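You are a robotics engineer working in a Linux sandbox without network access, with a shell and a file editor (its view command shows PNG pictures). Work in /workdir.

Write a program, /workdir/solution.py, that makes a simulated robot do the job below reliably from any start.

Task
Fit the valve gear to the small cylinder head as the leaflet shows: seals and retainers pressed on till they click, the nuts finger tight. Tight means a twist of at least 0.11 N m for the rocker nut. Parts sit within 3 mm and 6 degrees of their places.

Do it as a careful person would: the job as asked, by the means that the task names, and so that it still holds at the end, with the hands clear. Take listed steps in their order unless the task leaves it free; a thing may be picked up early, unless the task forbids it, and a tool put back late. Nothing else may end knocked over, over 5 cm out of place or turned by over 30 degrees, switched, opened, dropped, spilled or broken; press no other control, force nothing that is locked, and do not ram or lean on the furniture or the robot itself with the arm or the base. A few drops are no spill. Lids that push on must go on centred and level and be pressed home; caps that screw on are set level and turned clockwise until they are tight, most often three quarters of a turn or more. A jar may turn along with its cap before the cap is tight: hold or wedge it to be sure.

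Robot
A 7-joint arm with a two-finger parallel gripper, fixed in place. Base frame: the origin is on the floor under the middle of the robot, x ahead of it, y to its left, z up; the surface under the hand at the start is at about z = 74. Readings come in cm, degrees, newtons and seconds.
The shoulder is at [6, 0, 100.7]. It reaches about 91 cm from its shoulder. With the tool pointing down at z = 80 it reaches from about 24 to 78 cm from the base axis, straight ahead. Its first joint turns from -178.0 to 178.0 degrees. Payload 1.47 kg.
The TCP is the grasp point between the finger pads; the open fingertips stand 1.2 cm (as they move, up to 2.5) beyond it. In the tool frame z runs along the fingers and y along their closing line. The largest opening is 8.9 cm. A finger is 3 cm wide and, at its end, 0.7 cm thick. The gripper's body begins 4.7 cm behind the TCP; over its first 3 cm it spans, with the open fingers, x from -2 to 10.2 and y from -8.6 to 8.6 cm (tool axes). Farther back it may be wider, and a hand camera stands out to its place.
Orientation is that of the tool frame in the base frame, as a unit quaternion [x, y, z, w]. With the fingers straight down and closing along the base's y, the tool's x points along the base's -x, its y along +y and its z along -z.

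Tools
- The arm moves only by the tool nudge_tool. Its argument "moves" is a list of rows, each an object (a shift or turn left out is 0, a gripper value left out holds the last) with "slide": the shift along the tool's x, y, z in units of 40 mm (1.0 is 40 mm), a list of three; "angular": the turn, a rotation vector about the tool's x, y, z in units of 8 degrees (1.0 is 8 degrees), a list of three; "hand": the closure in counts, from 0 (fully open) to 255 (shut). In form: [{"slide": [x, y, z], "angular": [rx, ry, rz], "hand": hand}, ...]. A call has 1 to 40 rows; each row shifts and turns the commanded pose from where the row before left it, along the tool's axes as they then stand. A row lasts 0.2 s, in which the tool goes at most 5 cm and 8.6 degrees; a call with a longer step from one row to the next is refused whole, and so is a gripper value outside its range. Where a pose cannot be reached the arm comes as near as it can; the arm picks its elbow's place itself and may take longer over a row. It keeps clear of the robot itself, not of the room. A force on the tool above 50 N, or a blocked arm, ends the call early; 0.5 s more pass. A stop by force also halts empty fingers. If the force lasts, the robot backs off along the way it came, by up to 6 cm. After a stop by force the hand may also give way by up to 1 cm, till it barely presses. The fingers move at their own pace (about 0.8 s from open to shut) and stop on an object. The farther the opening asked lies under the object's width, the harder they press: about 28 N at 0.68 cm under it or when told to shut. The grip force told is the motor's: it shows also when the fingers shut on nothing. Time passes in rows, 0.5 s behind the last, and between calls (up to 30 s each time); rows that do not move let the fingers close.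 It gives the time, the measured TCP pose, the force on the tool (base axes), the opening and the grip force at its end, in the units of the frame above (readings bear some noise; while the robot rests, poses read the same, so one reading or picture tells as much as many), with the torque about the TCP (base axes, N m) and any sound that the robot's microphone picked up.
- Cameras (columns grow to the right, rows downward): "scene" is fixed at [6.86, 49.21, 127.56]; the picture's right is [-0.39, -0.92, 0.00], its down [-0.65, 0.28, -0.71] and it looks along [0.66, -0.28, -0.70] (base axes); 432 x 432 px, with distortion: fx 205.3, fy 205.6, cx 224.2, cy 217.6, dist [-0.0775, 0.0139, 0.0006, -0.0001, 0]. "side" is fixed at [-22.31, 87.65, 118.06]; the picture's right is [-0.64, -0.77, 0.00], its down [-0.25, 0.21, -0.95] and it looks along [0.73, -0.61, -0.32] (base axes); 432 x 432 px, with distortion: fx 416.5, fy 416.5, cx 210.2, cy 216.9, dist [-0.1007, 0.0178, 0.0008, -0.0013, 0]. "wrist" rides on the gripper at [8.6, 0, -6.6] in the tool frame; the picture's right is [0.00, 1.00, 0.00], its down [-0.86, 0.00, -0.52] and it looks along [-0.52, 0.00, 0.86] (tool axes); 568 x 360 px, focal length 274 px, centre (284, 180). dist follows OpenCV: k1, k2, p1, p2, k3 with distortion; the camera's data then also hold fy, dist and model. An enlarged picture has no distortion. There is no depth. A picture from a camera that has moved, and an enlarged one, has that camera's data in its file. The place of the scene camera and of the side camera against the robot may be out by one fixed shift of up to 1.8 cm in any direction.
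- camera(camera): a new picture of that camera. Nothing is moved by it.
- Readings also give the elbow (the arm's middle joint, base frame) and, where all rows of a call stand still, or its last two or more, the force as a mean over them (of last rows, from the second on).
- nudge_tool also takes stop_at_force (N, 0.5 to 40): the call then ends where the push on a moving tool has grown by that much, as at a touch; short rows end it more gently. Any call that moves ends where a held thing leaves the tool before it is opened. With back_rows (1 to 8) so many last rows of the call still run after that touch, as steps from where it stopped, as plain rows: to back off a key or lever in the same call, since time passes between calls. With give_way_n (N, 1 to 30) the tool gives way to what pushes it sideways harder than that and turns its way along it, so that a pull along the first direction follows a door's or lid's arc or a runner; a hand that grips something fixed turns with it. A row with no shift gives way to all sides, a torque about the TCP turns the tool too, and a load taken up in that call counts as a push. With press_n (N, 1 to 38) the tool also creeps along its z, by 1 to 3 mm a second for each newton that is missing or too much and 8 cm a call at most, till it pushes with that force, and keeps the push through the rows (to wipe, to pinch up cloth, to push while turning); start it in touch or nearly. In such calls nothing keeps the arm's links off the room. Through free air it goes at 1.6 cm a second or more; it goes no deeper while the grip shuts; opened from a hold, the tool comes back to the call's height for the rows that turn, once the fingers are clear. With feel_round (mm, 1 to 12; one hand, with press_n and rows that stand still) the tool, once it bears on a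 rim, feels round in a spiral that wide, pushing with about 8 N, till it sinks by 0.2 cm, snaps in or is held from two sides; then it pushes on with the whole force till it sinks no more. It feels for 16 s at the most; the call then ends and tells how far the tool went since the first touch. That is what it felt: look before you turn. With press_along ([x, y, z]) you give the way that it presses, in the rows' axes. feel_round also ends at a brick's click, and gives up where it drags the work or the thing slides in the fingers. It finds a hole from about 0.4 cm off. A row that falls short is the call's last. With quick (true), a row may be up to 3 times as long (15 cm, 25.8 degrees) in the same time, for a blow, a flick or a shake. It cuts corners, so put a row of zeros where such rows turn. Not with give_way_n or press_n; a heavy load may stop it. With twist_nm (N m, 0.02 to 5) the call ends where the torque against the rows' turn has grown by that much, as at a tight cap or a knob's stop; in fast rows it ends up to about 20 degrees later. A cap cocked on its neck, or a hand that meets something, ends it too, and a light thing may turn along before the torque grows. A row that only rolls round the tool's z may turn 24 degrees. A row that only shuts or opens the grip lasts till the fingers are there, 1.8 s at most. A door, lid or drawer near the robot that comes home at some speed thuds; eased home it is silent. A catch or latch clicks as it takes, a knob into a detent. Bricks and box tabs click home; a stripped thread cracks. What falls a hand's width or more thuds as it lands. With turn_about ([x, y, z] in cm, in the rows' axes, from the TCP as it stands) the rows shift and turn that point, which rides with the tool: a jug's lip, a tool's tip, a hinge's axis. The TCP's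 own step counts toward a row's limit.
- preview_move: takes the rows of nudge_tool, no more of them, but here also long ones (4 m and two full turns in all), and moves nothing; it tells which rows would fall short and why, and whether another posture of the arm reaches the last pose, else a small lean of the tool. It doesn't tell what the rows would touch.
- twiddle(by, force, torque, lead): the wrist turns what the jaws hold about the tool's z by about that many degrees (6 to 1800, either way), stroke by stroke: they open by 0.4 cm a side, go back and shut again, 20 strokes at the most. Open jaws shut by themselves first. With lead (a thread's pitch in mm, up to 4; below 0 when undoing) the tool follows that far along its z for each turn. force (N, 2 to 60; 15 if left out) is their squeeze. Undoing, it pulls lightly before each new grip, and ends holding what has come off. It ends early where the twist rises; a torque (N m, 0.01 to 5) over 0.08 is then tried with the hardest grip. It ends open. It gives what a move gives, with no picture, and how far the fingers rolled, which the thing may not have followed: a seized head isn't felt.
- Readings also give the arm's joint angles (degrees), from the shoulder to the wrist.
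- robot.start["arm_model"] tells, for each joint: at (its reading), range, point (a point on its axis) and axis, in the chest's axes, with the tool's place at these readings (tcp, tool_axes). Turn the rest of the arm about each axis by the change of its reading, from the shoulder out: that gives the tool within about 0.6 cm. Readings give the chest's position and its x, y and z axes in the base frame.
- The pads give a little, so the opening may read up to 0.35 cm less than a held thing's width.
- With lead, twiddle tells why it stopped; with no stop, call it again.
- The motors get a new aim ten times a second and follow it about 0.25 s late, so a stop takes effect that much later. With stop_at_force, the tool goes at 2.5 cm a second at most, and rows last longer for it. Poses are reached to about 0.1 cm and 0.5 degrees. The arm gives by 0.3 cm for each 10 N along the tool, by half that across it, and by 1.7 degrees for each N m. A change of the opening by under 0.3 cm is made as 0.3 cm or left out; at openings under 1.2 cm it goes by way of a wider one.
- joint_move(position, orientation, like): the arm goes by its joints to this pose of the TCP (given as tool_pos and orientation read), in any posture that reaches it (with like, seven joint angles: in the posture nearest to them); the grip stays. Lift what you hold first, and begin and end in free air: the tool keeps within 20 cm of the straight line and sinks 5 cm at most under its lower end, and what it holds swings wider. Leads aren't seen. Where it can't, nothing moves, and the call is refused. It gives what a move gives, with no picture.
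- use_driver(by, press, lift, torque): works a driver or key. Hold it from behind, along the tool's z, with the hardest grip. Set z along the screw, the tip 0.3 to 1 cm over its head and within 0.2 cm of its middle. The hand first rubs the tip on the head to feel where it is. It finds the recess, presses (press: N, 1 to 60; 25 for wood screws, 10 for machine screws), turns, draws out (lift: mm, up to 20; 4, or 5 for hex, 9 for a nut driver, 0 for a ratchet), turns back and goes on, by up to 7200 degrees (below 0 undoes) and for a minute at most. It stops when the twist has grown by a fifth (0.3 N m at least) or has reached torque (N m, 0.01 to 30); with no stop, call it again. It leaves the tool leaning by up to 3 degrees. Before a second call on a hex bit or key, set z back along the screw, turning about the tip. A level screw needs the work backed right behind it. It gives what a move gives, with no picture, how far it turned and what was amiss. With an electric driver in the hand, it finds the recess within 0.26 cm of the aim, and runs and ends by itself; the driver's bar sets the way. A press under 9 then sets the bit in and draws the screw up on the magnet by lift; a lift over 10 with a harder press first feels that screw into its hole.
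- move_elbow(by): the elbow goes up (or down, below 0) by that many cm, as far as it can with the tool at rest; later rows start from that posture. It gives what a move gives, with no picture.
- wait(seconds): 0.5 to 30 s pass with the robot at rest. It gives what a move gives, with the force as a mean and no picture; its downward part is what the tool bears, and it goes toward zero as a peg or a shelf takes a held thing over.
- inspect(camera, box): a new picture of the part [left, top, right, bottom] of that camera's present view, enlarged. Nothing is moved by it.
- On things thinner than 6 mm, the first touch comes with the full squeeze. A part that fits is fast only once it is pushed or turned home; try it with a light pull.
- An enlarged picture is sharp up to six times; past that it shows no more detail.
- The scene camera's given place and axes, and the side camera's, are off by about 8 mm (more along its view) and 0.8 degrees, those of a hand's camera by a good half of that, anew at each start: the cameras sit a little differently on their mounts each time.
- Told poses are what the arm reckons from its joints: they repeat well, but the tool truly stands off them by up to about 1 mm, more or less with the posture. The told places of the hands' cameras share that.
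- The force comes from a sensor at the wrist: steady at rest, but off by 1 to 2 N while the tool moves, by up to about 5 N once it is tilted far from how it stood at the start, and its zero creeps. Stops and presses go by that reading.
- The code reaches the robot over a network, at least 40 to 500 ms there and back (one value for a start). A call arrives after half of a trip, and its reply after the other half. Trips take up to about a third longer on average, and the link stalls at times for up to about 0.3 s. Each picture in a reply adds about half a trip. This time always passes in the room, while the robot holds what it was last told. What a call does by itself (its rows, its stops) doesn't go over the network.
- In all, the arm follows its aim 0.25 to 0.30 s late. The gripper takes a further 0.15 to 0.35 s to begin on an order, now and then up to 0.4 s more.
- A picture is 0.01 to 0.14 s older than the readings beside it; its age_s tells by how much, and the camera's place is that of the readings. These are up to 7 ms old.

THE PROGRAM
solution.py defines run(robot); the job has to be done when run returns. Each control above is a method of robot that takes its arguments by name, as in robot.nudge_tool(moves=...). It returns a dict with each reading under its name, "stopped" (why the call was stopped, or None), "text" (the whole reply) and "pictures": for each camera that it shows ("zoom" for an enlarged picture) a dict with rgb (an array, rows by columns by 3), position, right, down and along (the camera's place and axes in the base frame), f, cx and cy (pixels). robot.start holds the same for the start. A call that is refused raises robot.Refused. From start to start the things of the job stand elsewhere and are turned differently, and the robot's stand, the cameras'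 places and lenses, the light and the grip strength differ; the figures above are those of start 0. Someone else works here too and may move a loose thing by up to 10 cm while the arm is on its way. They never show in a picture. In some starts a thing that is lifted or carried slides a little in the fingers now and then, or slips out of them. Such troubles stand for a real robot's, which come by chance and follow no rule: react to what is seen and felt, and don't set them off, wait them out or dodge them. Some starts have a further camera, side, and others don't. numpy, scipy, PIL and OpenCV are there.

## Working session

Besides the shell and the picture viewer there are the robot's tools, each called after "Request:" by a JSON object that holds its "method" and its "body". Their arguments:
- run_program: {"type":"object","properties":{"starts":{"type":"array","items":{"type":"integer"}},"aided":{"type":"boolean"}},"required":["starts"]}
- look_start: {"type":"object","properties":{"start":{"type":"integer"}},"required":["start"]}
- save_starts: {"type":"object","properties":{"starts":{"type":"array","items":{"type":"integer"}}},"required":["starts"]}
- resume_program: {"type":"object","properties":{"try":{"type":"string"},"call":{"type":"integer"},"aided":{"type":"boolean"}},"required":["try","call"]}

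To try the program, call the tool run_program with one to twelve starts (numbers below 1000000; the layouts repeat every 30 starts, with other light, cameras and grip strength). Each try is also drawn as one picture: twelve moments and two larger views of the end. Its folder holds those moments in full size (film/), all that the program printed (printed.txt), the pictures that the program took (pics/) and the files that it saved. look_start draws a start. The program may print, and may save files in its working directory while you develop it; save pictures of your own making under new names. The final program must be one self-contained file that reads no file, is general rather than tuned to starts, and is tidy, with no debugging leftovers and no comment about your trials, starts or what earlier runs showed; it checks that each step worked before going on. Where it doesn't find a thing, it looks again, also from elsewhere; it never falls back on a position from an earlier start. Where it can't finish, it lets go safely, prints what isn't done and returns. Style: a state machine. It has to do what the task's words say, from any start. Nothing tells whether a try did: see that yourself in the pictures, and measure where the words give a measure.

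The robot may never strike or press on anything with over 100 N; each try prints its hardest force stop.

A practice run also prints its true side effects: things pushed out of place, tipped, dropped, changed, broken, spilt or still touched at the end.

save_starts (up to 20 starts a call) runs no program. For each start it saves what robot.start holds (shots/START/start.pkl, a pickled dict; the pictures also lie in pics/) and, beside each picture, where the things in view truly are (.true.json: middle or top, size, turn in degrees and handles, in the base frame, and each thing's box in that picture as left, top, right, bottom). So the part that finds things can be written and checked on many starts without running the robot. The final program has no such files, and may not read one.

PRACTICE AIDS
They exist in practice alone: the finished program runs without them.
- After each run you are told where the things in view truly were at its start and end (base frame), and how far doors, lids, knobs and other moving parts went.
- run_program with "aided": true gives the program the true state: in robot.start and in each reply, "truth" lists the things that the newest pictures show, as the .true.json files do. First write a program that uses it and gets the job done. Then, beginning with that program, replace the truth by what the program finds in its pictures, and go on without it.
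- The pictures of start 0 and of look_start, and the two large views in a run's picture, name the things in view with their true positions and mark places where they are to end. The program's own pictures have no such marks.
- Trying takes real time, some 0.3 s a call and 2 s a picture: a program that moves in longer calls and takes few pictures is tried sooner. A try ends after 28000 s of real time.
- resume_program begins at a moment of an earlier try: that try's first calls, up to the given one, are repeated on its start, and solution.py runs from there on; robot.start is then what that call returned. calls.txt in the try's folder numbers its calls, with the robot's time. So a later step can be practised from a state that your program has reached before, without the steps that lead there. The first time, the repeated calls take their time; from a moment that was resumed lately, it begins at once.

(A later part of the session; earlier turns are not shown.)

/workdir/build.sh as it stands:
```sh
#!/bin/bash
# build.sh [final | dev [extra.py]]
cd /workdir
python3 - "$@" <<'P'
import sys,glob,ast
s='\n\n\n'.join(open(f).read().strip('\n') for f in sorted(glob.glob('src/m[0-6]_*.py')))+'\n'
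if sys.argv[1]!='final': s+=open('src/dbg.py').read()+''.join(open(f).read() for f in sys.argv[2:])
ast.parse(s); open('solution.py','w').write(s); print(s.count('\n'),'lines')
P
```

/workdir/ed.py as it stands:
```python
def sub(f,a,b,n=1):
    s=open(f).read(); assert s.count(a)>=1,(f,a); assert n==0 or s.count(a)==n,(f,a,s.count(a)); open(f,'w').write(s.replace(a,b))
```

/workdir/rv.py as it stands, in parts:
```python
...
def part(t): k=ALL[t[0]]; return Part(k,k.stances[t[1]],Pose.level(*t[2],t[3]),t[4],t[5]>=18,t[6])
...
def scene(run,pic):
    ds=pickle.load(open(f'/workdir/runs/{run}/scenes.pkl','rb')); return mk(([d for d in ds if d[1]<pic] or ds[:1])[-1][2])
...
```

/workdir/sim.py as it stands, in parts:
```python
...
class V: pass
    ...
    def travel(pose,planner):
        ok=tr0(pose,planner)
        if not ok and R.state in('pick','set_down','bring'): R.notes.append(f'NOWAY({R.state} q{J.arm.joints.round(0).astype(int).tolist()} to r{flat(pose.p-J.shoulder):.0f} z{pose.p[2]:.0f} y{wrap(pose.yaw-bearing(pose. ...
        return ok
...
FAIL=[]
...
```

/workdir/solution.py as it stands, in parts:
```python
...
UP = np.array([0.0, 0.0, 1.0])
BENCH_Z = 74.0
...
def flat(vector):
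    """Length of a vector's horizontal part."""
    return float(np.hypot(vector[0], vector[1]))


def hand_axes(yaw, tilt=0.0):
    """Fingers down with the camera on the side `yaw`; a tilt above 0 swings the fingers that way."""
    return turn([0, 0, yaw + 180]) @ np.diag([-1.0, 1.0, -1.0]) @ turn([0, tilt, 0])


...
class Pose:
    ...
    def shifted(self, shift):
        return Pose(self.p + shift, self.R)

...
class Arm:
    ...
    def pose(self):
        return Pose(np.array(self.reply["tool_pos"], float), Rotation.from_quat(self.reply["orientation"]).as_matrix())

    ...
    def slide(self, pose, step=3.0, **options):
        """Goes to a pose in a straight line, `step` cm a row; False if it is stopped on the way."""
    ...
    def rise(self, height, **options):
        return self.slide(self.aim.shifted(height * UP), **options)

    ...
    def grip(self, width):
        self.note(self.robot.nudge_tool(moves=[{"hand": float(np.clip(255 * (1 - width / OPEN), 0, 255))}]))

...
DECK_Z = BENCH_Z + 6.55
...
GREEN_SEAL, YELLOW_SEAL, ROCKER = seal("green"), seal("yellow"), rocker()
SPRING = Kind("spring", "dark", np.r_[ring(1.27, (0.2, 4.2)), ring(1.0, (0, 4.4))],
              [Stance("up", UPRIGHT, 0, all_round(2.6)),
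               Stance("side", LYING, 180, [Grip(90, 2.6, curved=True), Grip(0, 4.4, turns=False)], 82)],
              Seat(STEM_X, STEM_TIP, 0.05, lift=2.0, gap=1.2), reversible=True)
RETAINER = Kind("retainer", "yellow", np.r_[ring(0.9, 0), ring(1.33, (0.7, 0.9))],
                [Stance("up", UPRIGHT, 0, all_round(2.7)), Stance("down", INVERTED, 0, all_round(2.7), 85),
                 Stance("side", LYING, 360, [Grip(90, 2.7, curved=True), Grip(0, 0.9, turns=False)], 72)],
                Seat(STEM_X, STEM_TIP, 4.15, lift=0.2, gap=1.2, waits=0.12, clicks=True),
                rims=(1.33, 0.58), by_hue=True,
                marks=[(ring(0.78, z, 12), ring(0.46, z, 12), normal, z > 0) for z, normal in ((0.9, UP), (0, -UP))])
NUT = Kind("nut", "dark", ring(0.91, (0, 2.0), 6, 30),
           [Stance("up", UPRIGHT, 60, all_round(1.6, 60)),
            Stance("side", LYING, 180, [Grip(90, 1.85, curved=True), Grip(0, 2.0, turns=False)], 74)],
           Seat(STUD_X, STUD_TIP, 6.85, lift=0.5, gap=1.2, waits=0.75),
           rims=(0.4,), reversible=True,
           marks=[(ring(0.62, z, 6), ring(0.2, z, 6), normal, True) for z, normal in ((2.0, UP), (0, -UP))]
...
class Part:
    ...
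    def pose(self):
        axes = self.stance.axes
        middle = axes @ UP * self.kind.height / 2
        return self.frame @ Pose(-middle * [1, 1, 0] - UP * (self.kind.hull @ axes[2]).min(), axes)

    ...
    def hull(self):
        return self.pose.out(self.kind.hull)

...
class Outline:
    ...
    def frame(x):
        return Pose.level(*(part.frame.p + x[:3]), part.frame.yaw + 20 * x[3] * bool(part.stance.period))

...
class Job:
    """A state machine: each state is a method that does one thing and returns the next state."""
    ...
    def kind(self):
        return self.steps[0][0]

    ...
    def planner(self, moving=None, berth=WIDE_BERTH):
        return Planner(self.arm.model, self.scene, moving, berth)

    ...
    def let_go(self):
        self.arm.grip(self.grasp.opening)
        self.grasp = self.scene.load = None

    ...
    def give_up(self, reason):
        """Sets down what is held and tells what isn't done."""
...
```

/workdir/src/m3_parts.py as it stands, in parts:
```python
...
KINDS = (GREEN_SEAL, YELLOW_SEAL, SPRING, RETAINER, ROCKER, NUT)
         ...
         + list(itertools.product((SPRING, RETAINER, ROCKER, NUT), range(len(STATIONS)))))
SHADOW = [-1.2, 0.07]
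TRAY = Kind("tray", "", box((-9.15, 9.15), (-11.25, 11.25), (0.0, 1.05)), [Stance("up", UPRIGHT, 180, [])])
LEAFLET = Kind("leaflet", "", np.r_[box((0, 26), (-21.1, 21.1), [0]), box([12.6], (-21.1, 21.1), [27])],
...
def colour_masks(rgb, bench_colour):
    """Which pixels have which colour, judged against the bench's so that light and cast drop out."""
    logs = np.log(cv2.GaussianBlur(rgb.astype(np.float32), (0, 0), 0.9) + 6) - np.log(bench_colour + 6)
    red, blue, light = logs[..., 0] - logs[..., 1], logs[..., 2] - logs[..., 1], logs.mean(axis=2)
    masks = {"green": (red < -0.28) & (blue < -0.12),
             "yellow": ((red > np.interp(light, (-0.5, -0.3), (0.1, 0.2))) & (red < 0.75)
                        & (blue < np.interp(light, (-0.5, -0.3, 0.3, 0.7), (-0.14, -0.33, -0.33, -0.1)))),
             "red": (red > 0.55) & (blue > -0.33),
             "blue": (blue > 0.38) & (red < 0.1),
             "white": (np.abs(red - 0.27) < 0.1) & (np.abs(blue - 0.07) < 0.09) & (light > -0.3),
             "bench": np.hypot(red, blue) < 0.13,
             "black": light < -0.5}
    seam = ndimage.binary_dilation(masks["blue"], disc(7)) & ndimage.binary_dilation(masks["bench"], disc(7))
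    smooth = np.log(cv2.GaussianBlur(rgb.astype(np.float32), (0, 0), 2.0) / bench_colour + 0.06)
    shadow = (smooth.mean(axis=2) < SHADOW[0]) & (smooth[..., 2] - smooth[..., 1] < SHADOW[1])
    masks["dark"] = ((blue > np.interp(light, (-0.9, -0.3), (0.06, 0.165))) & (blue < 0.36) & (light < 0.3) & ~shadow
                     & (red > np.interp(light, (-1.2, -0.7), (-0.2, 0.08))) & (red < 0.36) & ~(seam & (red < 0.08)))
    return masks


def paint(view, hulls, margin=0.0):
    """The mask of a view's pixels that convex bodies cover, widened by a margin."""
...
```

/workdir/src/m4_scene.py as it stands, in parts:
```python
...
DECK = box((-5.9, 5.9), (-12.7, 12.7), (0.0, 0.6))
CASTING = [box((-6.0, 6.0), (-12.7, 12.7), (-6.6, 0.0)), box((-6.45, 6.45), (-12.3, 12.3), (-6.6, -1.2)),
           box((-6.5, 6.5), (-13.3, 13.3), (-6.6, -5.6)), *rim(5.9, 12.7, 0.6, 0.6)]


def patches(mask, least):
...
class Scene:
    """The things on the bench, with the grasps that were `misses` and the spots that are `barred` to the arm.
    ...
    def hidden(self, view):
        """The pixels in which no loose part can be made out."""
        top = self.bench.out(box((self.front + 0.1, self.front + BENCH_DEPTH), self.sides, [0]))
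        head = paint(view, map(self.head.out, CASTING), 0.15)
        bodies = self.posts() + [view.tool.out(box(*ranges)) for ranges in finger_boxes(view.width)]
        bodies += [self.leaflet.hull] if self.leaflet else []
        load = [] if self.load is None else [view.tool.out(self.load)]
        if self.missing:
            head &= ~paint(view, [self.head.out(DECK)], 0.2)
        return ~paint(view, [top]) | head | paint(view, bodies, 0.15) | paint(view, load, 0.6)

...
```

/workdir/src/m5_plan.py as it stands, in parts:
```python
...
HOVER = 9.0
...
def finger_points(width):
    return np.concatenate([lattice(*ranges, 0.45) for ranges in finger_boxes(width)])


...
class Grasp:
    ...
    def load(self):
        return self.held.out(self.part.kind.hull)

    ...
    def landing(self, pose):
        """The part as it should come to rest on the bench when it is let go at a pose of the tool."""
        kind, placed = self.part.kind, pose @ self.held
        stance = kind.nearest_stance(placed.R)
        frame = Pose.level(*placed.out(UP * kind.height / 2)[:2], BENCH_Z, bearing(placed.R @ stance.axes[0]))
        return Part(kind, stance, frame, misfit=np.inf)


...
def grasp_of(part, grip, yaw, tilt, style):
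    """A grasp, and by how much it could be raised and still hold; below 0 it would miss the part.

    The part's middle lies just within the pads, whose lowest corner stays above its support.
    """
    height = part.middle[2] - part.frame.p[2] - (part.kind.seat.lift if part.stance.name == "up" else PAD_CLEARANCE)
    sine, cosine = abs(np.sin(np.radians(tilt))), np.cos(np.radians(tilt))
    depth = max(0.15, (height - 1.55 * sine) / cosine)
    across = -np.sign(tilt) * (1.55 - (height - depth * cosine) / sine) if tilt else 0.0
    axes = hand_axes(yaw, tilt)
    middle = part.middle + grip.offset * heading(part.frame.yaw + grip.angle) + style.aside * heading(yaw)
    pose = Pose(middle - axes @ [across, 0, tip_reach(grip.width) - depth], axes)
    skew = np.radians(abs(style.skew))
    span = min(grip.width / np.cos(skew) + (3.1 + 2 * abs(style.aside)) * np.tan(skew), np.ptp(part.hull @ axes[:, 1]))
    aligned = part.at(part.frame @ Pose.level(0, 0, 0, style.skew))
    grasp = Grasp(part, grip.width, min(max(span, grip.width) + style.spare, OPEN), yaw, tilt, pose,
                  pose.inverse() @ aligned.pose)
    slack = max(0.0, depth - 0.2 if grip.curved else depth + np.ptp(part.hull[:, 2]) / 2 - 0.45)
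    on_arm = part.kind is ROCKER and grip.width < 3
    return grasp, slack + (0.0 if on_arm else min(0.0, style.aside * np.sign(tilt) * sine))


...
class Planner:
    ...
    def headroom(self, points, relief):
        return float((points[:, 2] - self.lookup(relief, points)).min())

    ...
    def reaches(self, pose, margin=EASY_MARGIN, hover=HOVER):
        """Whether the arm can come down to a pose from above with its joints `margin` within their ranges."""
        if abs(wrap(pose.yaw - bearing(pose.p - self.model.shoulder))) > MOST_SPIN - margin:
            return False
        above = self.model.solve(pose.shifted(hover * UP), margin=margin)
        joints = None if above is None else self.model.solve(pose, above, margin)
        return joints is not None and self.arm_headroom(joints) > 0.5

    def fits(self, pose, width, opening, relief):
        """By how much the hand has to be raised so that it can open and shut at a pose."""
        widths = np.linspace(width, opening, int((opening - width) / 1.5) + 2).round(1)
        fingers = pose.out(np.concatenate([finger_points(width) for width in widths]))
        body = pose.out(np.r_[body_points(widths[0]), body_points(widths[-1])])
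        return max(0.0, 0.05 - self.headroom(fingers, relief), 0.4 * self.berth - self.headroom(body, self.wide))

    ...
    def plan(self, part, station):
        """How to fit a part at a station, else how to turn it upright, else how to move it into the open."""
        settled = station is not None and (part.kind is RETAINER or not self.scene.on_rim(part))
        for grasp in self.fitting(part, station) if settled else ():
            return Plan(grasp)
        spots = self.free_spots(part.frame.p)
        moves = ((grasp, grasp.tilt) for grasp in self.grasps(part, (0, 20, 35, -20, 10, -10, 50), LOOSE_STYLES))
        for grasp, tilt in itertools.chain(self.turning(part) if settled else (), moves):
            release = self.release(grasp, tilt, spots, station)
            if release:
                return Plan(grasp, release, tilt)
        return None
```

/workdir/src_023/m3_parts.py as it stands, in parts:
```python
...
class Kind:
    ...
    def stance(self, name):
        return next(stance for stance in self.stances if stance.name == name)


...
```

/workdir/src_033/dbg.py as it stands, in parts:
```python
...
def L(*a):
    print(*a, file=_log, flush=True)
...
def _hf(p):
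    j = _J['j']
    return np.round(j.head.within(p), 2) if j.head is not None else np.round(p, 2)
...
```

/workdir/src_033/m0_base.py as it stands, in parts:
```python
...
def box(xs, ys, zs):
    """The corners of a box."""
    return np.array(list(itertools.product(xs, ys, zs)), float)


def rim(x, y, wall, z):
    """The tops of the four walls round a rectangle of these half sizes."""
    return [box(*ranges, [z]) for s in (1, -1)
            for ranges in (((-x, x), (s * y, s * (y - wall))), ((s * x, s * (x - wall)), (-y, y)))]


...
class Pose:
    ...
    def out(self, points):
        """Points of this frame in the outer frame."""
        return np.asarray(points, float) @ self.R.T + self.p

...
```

```bash
cd /workdir && export OMP_NUM_THREADS=1 OPENBLAS_NUM_THREADS=1 && cat > /tmp/e2.py <<'E'
from ed import sub
sub('src/m3_parts.py','''    shadow = (smooth.mean(axis=2) < SHADOW[0]) & (smooth[..., 2] - smooth[..., 1] < SHADOW[1])
    masks["dark"] = ((blue > np.interp(light, (-0.9, -0.3), (0.06, 0.165))) & (blue < 0.36) & (light < 0.3) & ~shadow
''','''    masks["shadow"] = (smooth.mean(axis=2) < -1.2) & (smooth[..., 2] - smooth[..., 1] < 0.07)
    masks["dark"] = ((blue > np.interp(light, (-0.9, -0.3), (0.06, 0.165))) & (blue < 0.36) & (light < 0.3)
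''')
sub('src/m3_parts.py','SHADOW = [-1.2, 0.07]\n','')
sub('src/m4_scene.py','''*rim(5.9, 12.7, 0.6, 0.6)]
''','''*rim(5.9, 12.7, 0.6, 0.6)]
SHADE = box((-8.5, 8.5), (-15.3, 15.3), [-6.6])
''')
sub('src/m4_scene.py','''        if self.missing:
            holes =''','''        masks["dark"] &= ~masks["shadow"] | ~paint(view, [self.head.out(SHADE)]) | paint(view, [self.head.out(DECK)])
        if self.missing:
            holes =''')
E
PYTHONPATH=. python3 /tmp/e2.py && python3 t_g4.py
```

```text
880 nut side [ 9.18  8.34 -6.59] 4 0.09 True
     1.2 1.85 3.2 4 -10 [ 9.54  8.37 -3.73] held mid [-0.  -0.   2.1] tip 2.5
883 nut side [ 9.23  8.38 -6.59] 1 0.08 True
     1.2 1.85 3.2 1 -10 [ 9.6   8.39 -3.73] held mid [0.  0.  2.1] tip 2.5
994 nut side [ 8.63  7.84 -6.59] 13 0.07 True
     1.2 1.85 3.2 13 -10 [ 9.86  8.13 -3.73] held mid [-0.89  0.    2.26] tip 2.5
997 nut side [ 8.65  7.92 -6.59] 12 0.07 True
     1.2 1.85 3.2 12 -10 [ 9.89  8.19 -3.73] held mid [-0.89 -0.    2.26] tip 2.5
1046 nut side [ 8.65  6.58 -6.59] 6 0.07 True
     1.2 1.85 3.2 6 -10 [ 9.9   6.72 -3.73] held mid [-0.89 -0.    2.26] tip 2.5
1049 nut side [ 8.67  6.61 -6.59] 5 0.07 True
     1.2 1.85 3.2 5 -10 [ 9.93  6.72 -3.73] held mid [-0.89  0.    2.26] tip 2.5
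1063 nut side [ 8.01  5.96 -6.58] 25 0.08 True
     1.2 None
     0.2 1.85 3.7 5 -10 [ 9.27  6.08 -3.72] held mid [-0.89  0.    2.26] tip 2.5
1116 nut side [ 8.04  6.01 -6.59] 24 0.08 True
     1.2 None
     0.2 1.85 3.7 4 -10 [ 9.3   6.1  -3.73] held mid [-0.89  0.    2.26] tip 2.5
936 nut side [ 9.1  -1.2  -6.59] -79 0.09 True
     1.2 2.0 3.3 11 -10 [10.34 -0.95 -3.74] held mid [-0.89  0.    2.26] tip 2.49
947 nut side [ 9.04 -1.22 -6.59] -79 0.12 True
     1.2 2.0 3.3 11 -10 [10.28 -0.97 -3.73] held mid [-0.89  0.    2.26] tip 2.49
960 nut side [ 8.59 -0.61 -6.6 ] -48 0.04 True
     1.2 1.85 4.0 -8 -10 [ 9.84 -0.78 -3.74] held mid [-0.89  0.    2.26] tip 2.5
974 nut side [ 8.19 -0.48 -6.59] -55 0.08 True
     1.2 None
     0.2 2.0 3.8 15 -20 [ 9.8  -0.04 -3.59] held mid [-0.81  0.    2.65] tip 2.49
```

View /workdir/v/g4.png

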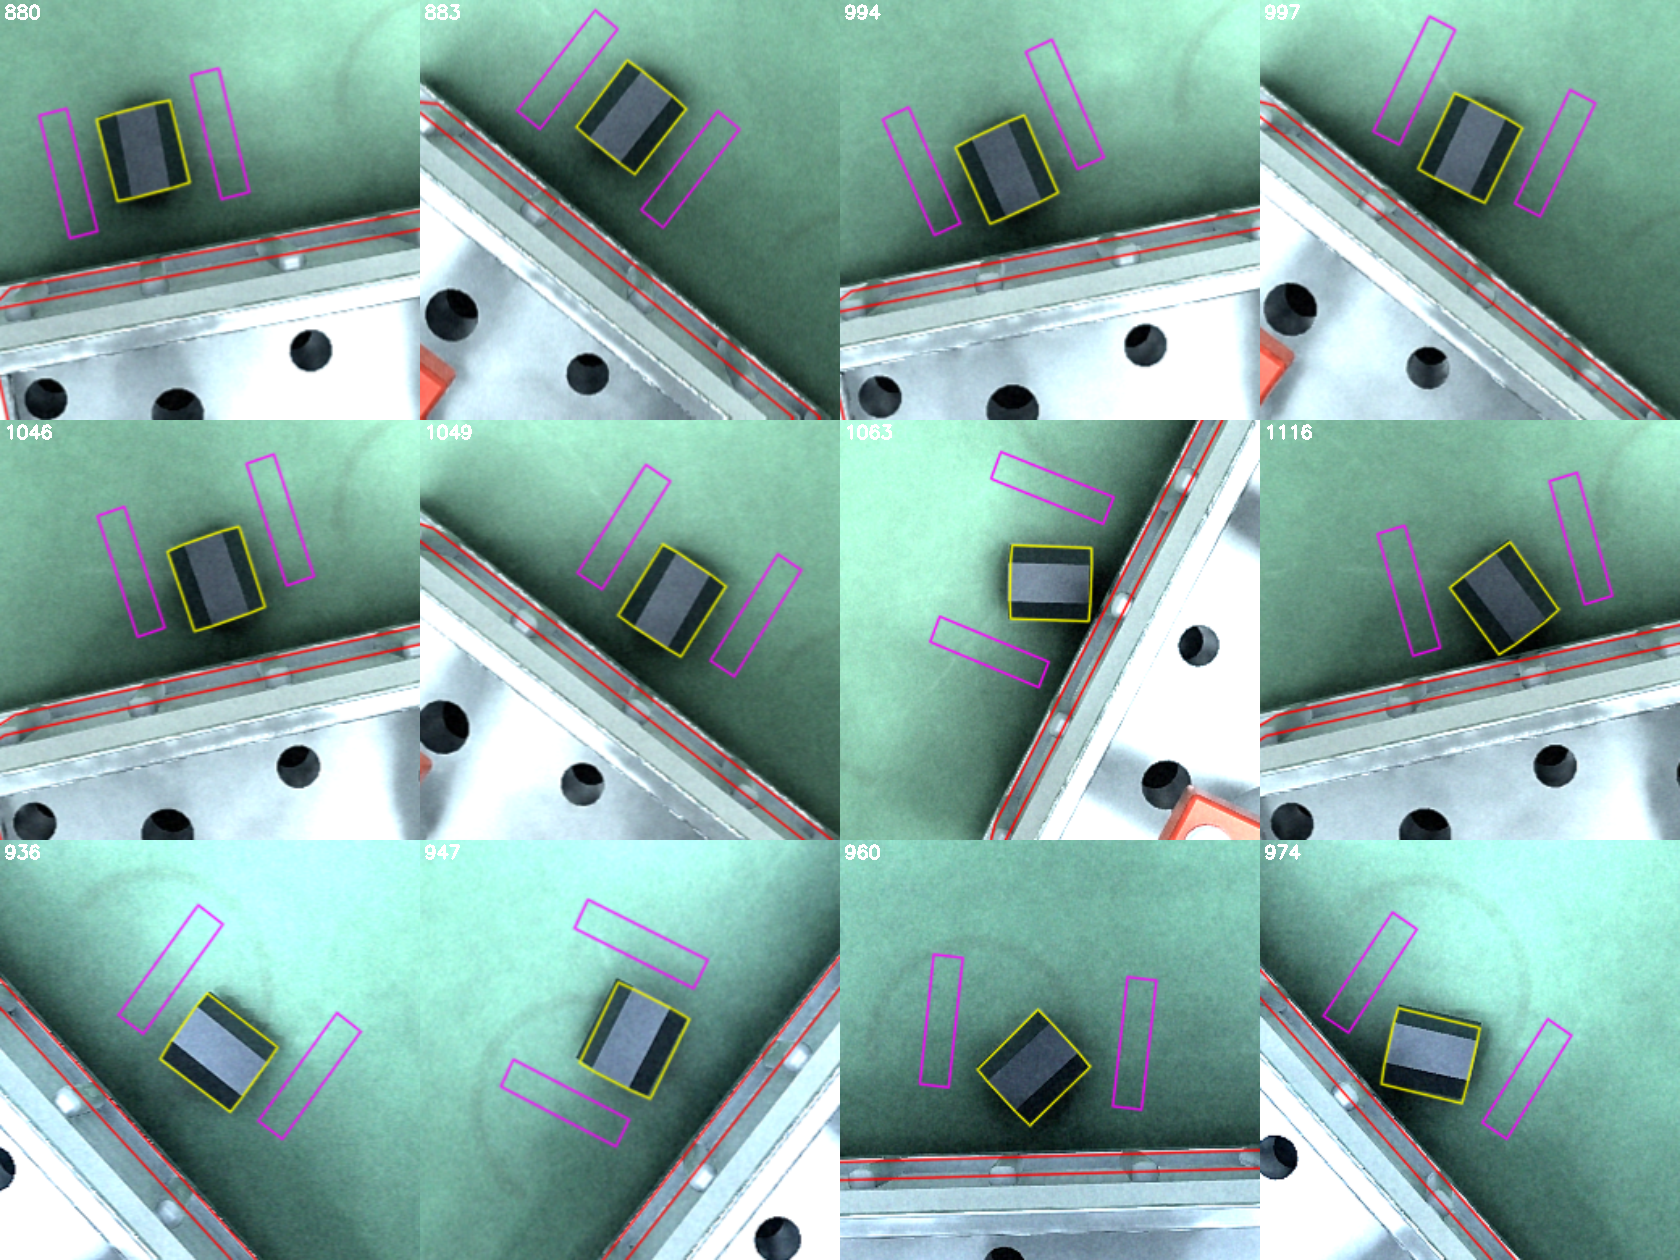

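```bash
cd /workdir && export OMP_NUM_THREADS=1 OPENBLAS_NUM_THREADS=1 && cat > /tmp/e3.py <<'E'
from ed import sub
sub('src/m5_plan.py','(0, 20, 35, -20, 10, -10, 50)','(0, 20, 35, -10, 10, -20, 50)')
sub('src/m5_plan.py','''    slack = max(0.0, depth - 0.2 if grip.curved else depth + np.ptp(part.hull[:, 2]) / 2 - 0.45)
''','''    curved = (part.stance.grips[0] if skew else grip).curved
    slack = max(0.0, depth - 0.2 if curved else depth + np.ptp(part.hull[:, 2]) / 2 - 0.45)
''')
E
PYTHONPATH=. python3 /tmp/e3.py && cat > src/x.py <<'E'
TIME_CAP, MOST_STATES = 620, 30
_T = {}
def PREPARE(job):
    r = _T['rng'] = np.random.default_rng(int(abs(np.sum(job.robot.start['pictures']['wrist']['rgb']))) % 100000)
    first = [[(GREEN_SEAL, 0), (RETAINER, 0)], [(YELLOW_SEAL, 1), (SPRING, 1)], [(RETAINER, 2), (ROCKER, 2)]][r.integers(3)]
    job.steps = first + [(NUT, 1)] * 4
def _plant(job):
    arm, r, g, S = job.arm, _T['rng'], job.grasp, job.scene
    pl = job.planner(None, 0.6); best = None
    for _ in range(150):
        side = 1 if r.random() < 0.6 else -1
        axes = hand_axes(job.head.yaw + r.uniform(-35, 35), -side * r.choice([15, 25, 33]))
        spot = job.head.out([side * (6.5 + r.uniform(1.0, 2.4)), r.uniform(-11, 11), BENCH_Z - DECK_Z])
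        low = min((g.load @ axes[2]).min(), (finger_points(round(g.width, 1)) @ axes[2]).min()) - 0.15
        mid = axes @ g.load.mean(axis=0); pose = Pose(spot - [mid[0], mid[1], low], axes)
        if any(flat(p.frame.p - spot) < 5 for p in S.parts): continue
        if pl.fits(pose, g.width, g.width + 0.6, pl.fine) == 0 and pl.headroom(pose.out(g.load), pl.fine) > 0 and pl.reaches(pose, 8):
            best = pose; break
    if best is None or not job.travel(best.shifted(HOVER * UP), job.planner()):
        L('HOOK NOPLANT'); _T['planted'] = True; return job.put_back
    arm.slide(best, 0.5, stop_at_force=6); arm.grip(g.width + 0.6); job.grasp = S.load = None; arm.rise(HOVER)
    for p in S.parts:
        if p.kind.colour == job.kind.colour: p.tries += 40
    job.part = g.landing(best); S.parts.append(job.part); _T['planted'] = True; job.visits.clear(); job.visits[job.survey] = 1
    L('HOOK PLANT', job.kind.name, _hf(spot))
    return job.look_round
def _next(job):
    for p in job.scene.parts: p.tries %= 40
    _T['planted'] = False; job.steps.pop(0); job.visits.clear(); job.scene.misses.clear()
    if job.steps and job.kind is NUT:
        job.scene.stacks = [[GREEN_SEAL, YELLOW_SEAL, RETAINER, ROCKER] + [NUT] * (i != 1) for i in range(4)]
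    return job.choose if job.steps else None
_set0, _choose0 = Job.set_down, Job.choose
def _set(self):
    if not _T.get('planted') and not self.in_the_way: return _plant(self)
    was = self.in_the_way; nxt = _set0(self)
    if was: return nxt
    L('HOOK RECOVERED', self.kind.name, self.visits[self.pick], 'picks')
    return _next(self)
def _bring(self):
    return self.put_back if _T.get('planted') else _plant(self)
def _choose(self):
    nxt = _choose0(self)
    if nxt == self.examine and self.part.tries >= 40:
        return self.survey if self.visits[self.survey] < 2 else self.give_up('lost')
    return nxt
def _give(self, reason):
    L('HOOK FAIL', self.kind.name, reason)
    if self.grasp: self.let_go()
    for p in self.scene.parts:
        if 0 < p.tries < 40: p.tries = 39
    return _next(self)
_bring.__name__ = 'bring'; _set.__name__ = 'set_down'; _choose.__name__ = 'choose'
Job.bring, Job.set_down, Job.choose, Job.give_up = _bring, _set, _choose, _give
_print0 = _print
def _print(*a, **k):
    if 'file' in k or 'END' in str(a[0]): _print0(*a, **k)
E
sed -n 1,200p sim.py | head -120; ./build.sh dev src/x.py
```

```text
# offline planning simulator: sim.py slip_prob seed layouts...
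import rv
from rv import *
LAY=pickle.load(open('layouts.pkl','rb'))
class Fake:
    class Refused(Exception): pass
    def __init__(s,lay,rng,slip):
        s.start=pickle.load(open(f'shots/{lay}/start.pkl','rb')); s.K=Kinematics(s.start); s.q=np.array(s.start['joint angles'],float); s.pose=s.K.tool; s.w=8.88
        s.rng=rng; s.slip=slip; s.notes=[]; s.t=0; s.job=None; s.held=None
    def reply(s): return {'tool_pos':s.pose.p,'orientation':Rotation.from_matrix(s.pose.R).as_quat(),'joint angles':s.q,'width':s.w,'stopped':None}
    def wait(s,seconds): s.t+=1; return s.reply()
    def maybe_slip(s,a,b):
        if s.held is None or s.rng.random()>s.slip: return
        p=a.toward(b,s.rng.random()).p; kind=s.held.kind; s.held=None; s.w=0.0; S=s.job.scene
        W=mk(s.d); W.parts=s.world; P=Planner(s.K,W)
        for i in range(500):
            xy=p[:2]+s.rng.normal(0,4+i*.03,2); st=kind.stances[s.rng.integers(len(kind.stances))]
            if kind is SPRING: st=kind.stances[1]
            z=TRAY_FLOOR if S.tray_under(np.r_[xy,74]) else BENCH_Z
            q=Part(kind,st,Pose.level(*xy,z,s.rng.uniform(-180,180)),.03,True)
            loc=S.bench.within(q.hull); pts=np.concatenate([q.hull+(q.middle-q.hull)*f for f in (.15,.4,.7,1)])
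            if loc[:,0].min()>S.front and abs(loc[:,1]).max()<59 and P.lookup(P.fine,pts).max()<z+.3: break
        s.world.append(q); s.notes.append(f'[drop {kind.name[:6]}/{st.name} {S.bench.within(q.frame.p)[:2].round(0)}]')
    def joint_move(s,position,orientation,like):
        a=s.pose; s.t+=2+np.abs(np.array(like)-s.q).max()/40; s.pose=Pose(np.array(position),Rotation.from_quat(orientation).as_matrix()); s.q=np.array(like); s.maybe_slip(a,s.pose); return s.reply()
    def nudge_tool(s,moves,**k):
        s.t+=1+.2*len(moves)
        for m in moves:
            if 'hand' in m:
                s.w=8.88*(1-m['hand']/255); j=s.job
                if m['hand']==255 and j.plan:
                    near=min(s.world,key=lambda q:flat(q.middle-s.pose.p)); s.world.remove(near); s.held=near; s.w=j.plan.grasp.width
                elif s.held is not None:
                    if s.pose.p[2]<82 and flat(s.pose.p-j.head.p)>6 and s.state=='set_down':
                        q=j.grasp.landing(s.pose); q=q.at(q.frame@Pose.level(*s.rng.normal(0,.3,2),0,s.rng.normal(0,6))); q.misfit=.03; q.sure=True; s.world.append(q)
                    s.held=None
            else: s.pose=s.pose@Pose(np.array(m['slide'])*4,turn(np.array(m.get('angular',[0,0,0]))*8))
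        q=s.K.solve(s.pose,s.q,0.0)
        if q is None: s.notes.append(f'[UNREACH {s.state} r{flat(s.pose.p-s.K.shoulder):.0f} z{s.pose.p[2]:.0f}]')
        else: s.q=q
        return s.reply()
class V: pass
def simulate(lay,slip,seed,verbose=False):
    rng=np.random.default_rng(seed*100+lay); R=Fake(lay,rng,slip); R.d=LAY[lay]; J=R.job=Job(R); S=mk(R.d); R.world=list(mk(R.d).parts); J.scene=S; J.head=S.head
    for q in R.world+S.parts:
        if q.kind is RETAINER: q.stance=RETAINER.stances[0]
    def view(point=None,half=0.):
        v=V(); v.point=point; v.half=half; v.tool=J.arm.pose; R.t+=2; return v
    J.camera.view=view
    def update(v):
        seen=[q.at(q.frame) for q in R.world if flat(q.middle-v.point)<v.half*1.2]
        for k in list(S.parts):
            for q in seen:
                if q.distance(k)<1.4: q.tries=k.tries
            if flat(k.middle-v.point)<v.half*1.2 or any(q.distance(k)<1.4 for q in seen): S.parts.remove(k)
        S.parts+=seen; return [(q,None) for q in seen]
    S.update=update; S.trays_moved=lambda v:False; S.detect=lambda v:[]
    S.measure=lambda v,p:p
    J.centre_on=lambda g:True
    rv.fit_head=lambda views,head,calibrate=False:head
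    rv.find_top=lambda v,p,k,r:(p,3.)
    def survey(): update(view(S.head.p,200)); R.t+=60; return J.choose
    def thread():
        J.arm.slide(J.seated()); J.let_go(); J.arm.rise(CLEAR_Z-J.arm.aim.p[2]); R.t+=20; return J.tick_off
    J.survey=survey; J.thread=thread
    rv.print=lambda *a:R.notes.append('<'+a[0][:70]+'>') if 'is fitted' not in a[0] else None
    tr0=J.travel
    def travel(pose,planner):
        ok=tr0(pose,planner)
        if not ok and R.state in('pick','set_down','bring'): R.notes.append(f'NOWAY({R.state} q{J.arm.joints.round(0).astype(int).tolist()} to r{flat(pose.p-J.shoulder):.0f} z{pose.p[2]:.0f} y{wrap(pose.yaw-bearing(pose.p-J.shoulder)):.0f} ik{R.K.solve(pose) is not None})')
        return ok
    J.travel=travel
    st=J.choose; picks=0; t0=time.process_time()
    while st:
        R.state=was=st.__name__; t1=time.process_time(); st=J.advance(st)
        if st and st.__name__=='pick':
            picks+=1; g=J.plan.grasp
            if verbose or J.visits[J.pick]>=3+(slip>0): R.notes.append(f"{g.part.kind.name[:6]}/{g.part.stance.name}:t{g.tilt}y{wrap(g.yaw-bearing(g.pose.p-J.shoulder)):.0f}"+(f'>{J.plan.tilt}' if J.plan.release else '')+('(way)' if J.in_the_way else ''))
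        elif was=='examine' and st and st.__name__ in('examine','choose'):
            q=Planner.last; n=f'NOPLAN({q.kind.name[:6]}/{q.stance.name}{S.bench.within(q.frame.p)[:2].round(0)} y{q.frame.yaw:.0f} r{flat(q.frame.p-J.shoulder):.0f})'
            if n not in R.notes: R.notes.append(n); FAIL.append((lay,q.kind.name,q.kind.stances.index(q.stance),q.frame.p,q.frame.yaw))
        if time.process_time()-t1>8: R.notes.append(f'cpu:{was}{time.process_time()-t1:.0f}')
        if time.process_time()-t0>400: break
    print(lay,'OK ' if not J.steps else 'FAIL',f'picks{picks} t{R.t:.0f} cpu{time.process_time()-t0:.0f}',' '.join(R.notes)[:900].replace('  ',' '),flush=True)
FAIL=[]
_plan=Planner.plan
def plan(self,part,station): Planner.last=part; return _plan(self,part,station)
Planner.plan=plan
if __name__=='__main__':
    for lay in [int(a) for a in sys.argv[3:]] or range(30): simulate(lay,float(sys.argv[1]),int(sys.argv[2]),len(sys.argv)==4)
1957 lines
```

```bash
cd /workdir && cat >> src/x.py <<'E'
Scene.loose_kinds = lambda self: set(KINDS)
E
sed -i 's/\[\[GREEN_SEAL, YELLOW_SEAL, RETAINER, ROCKER\]/[[SPRING, RETAINER, ROCKER]/' src/x.py && ./build.sh dev src/x.py
```

```text
1958 lines
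```

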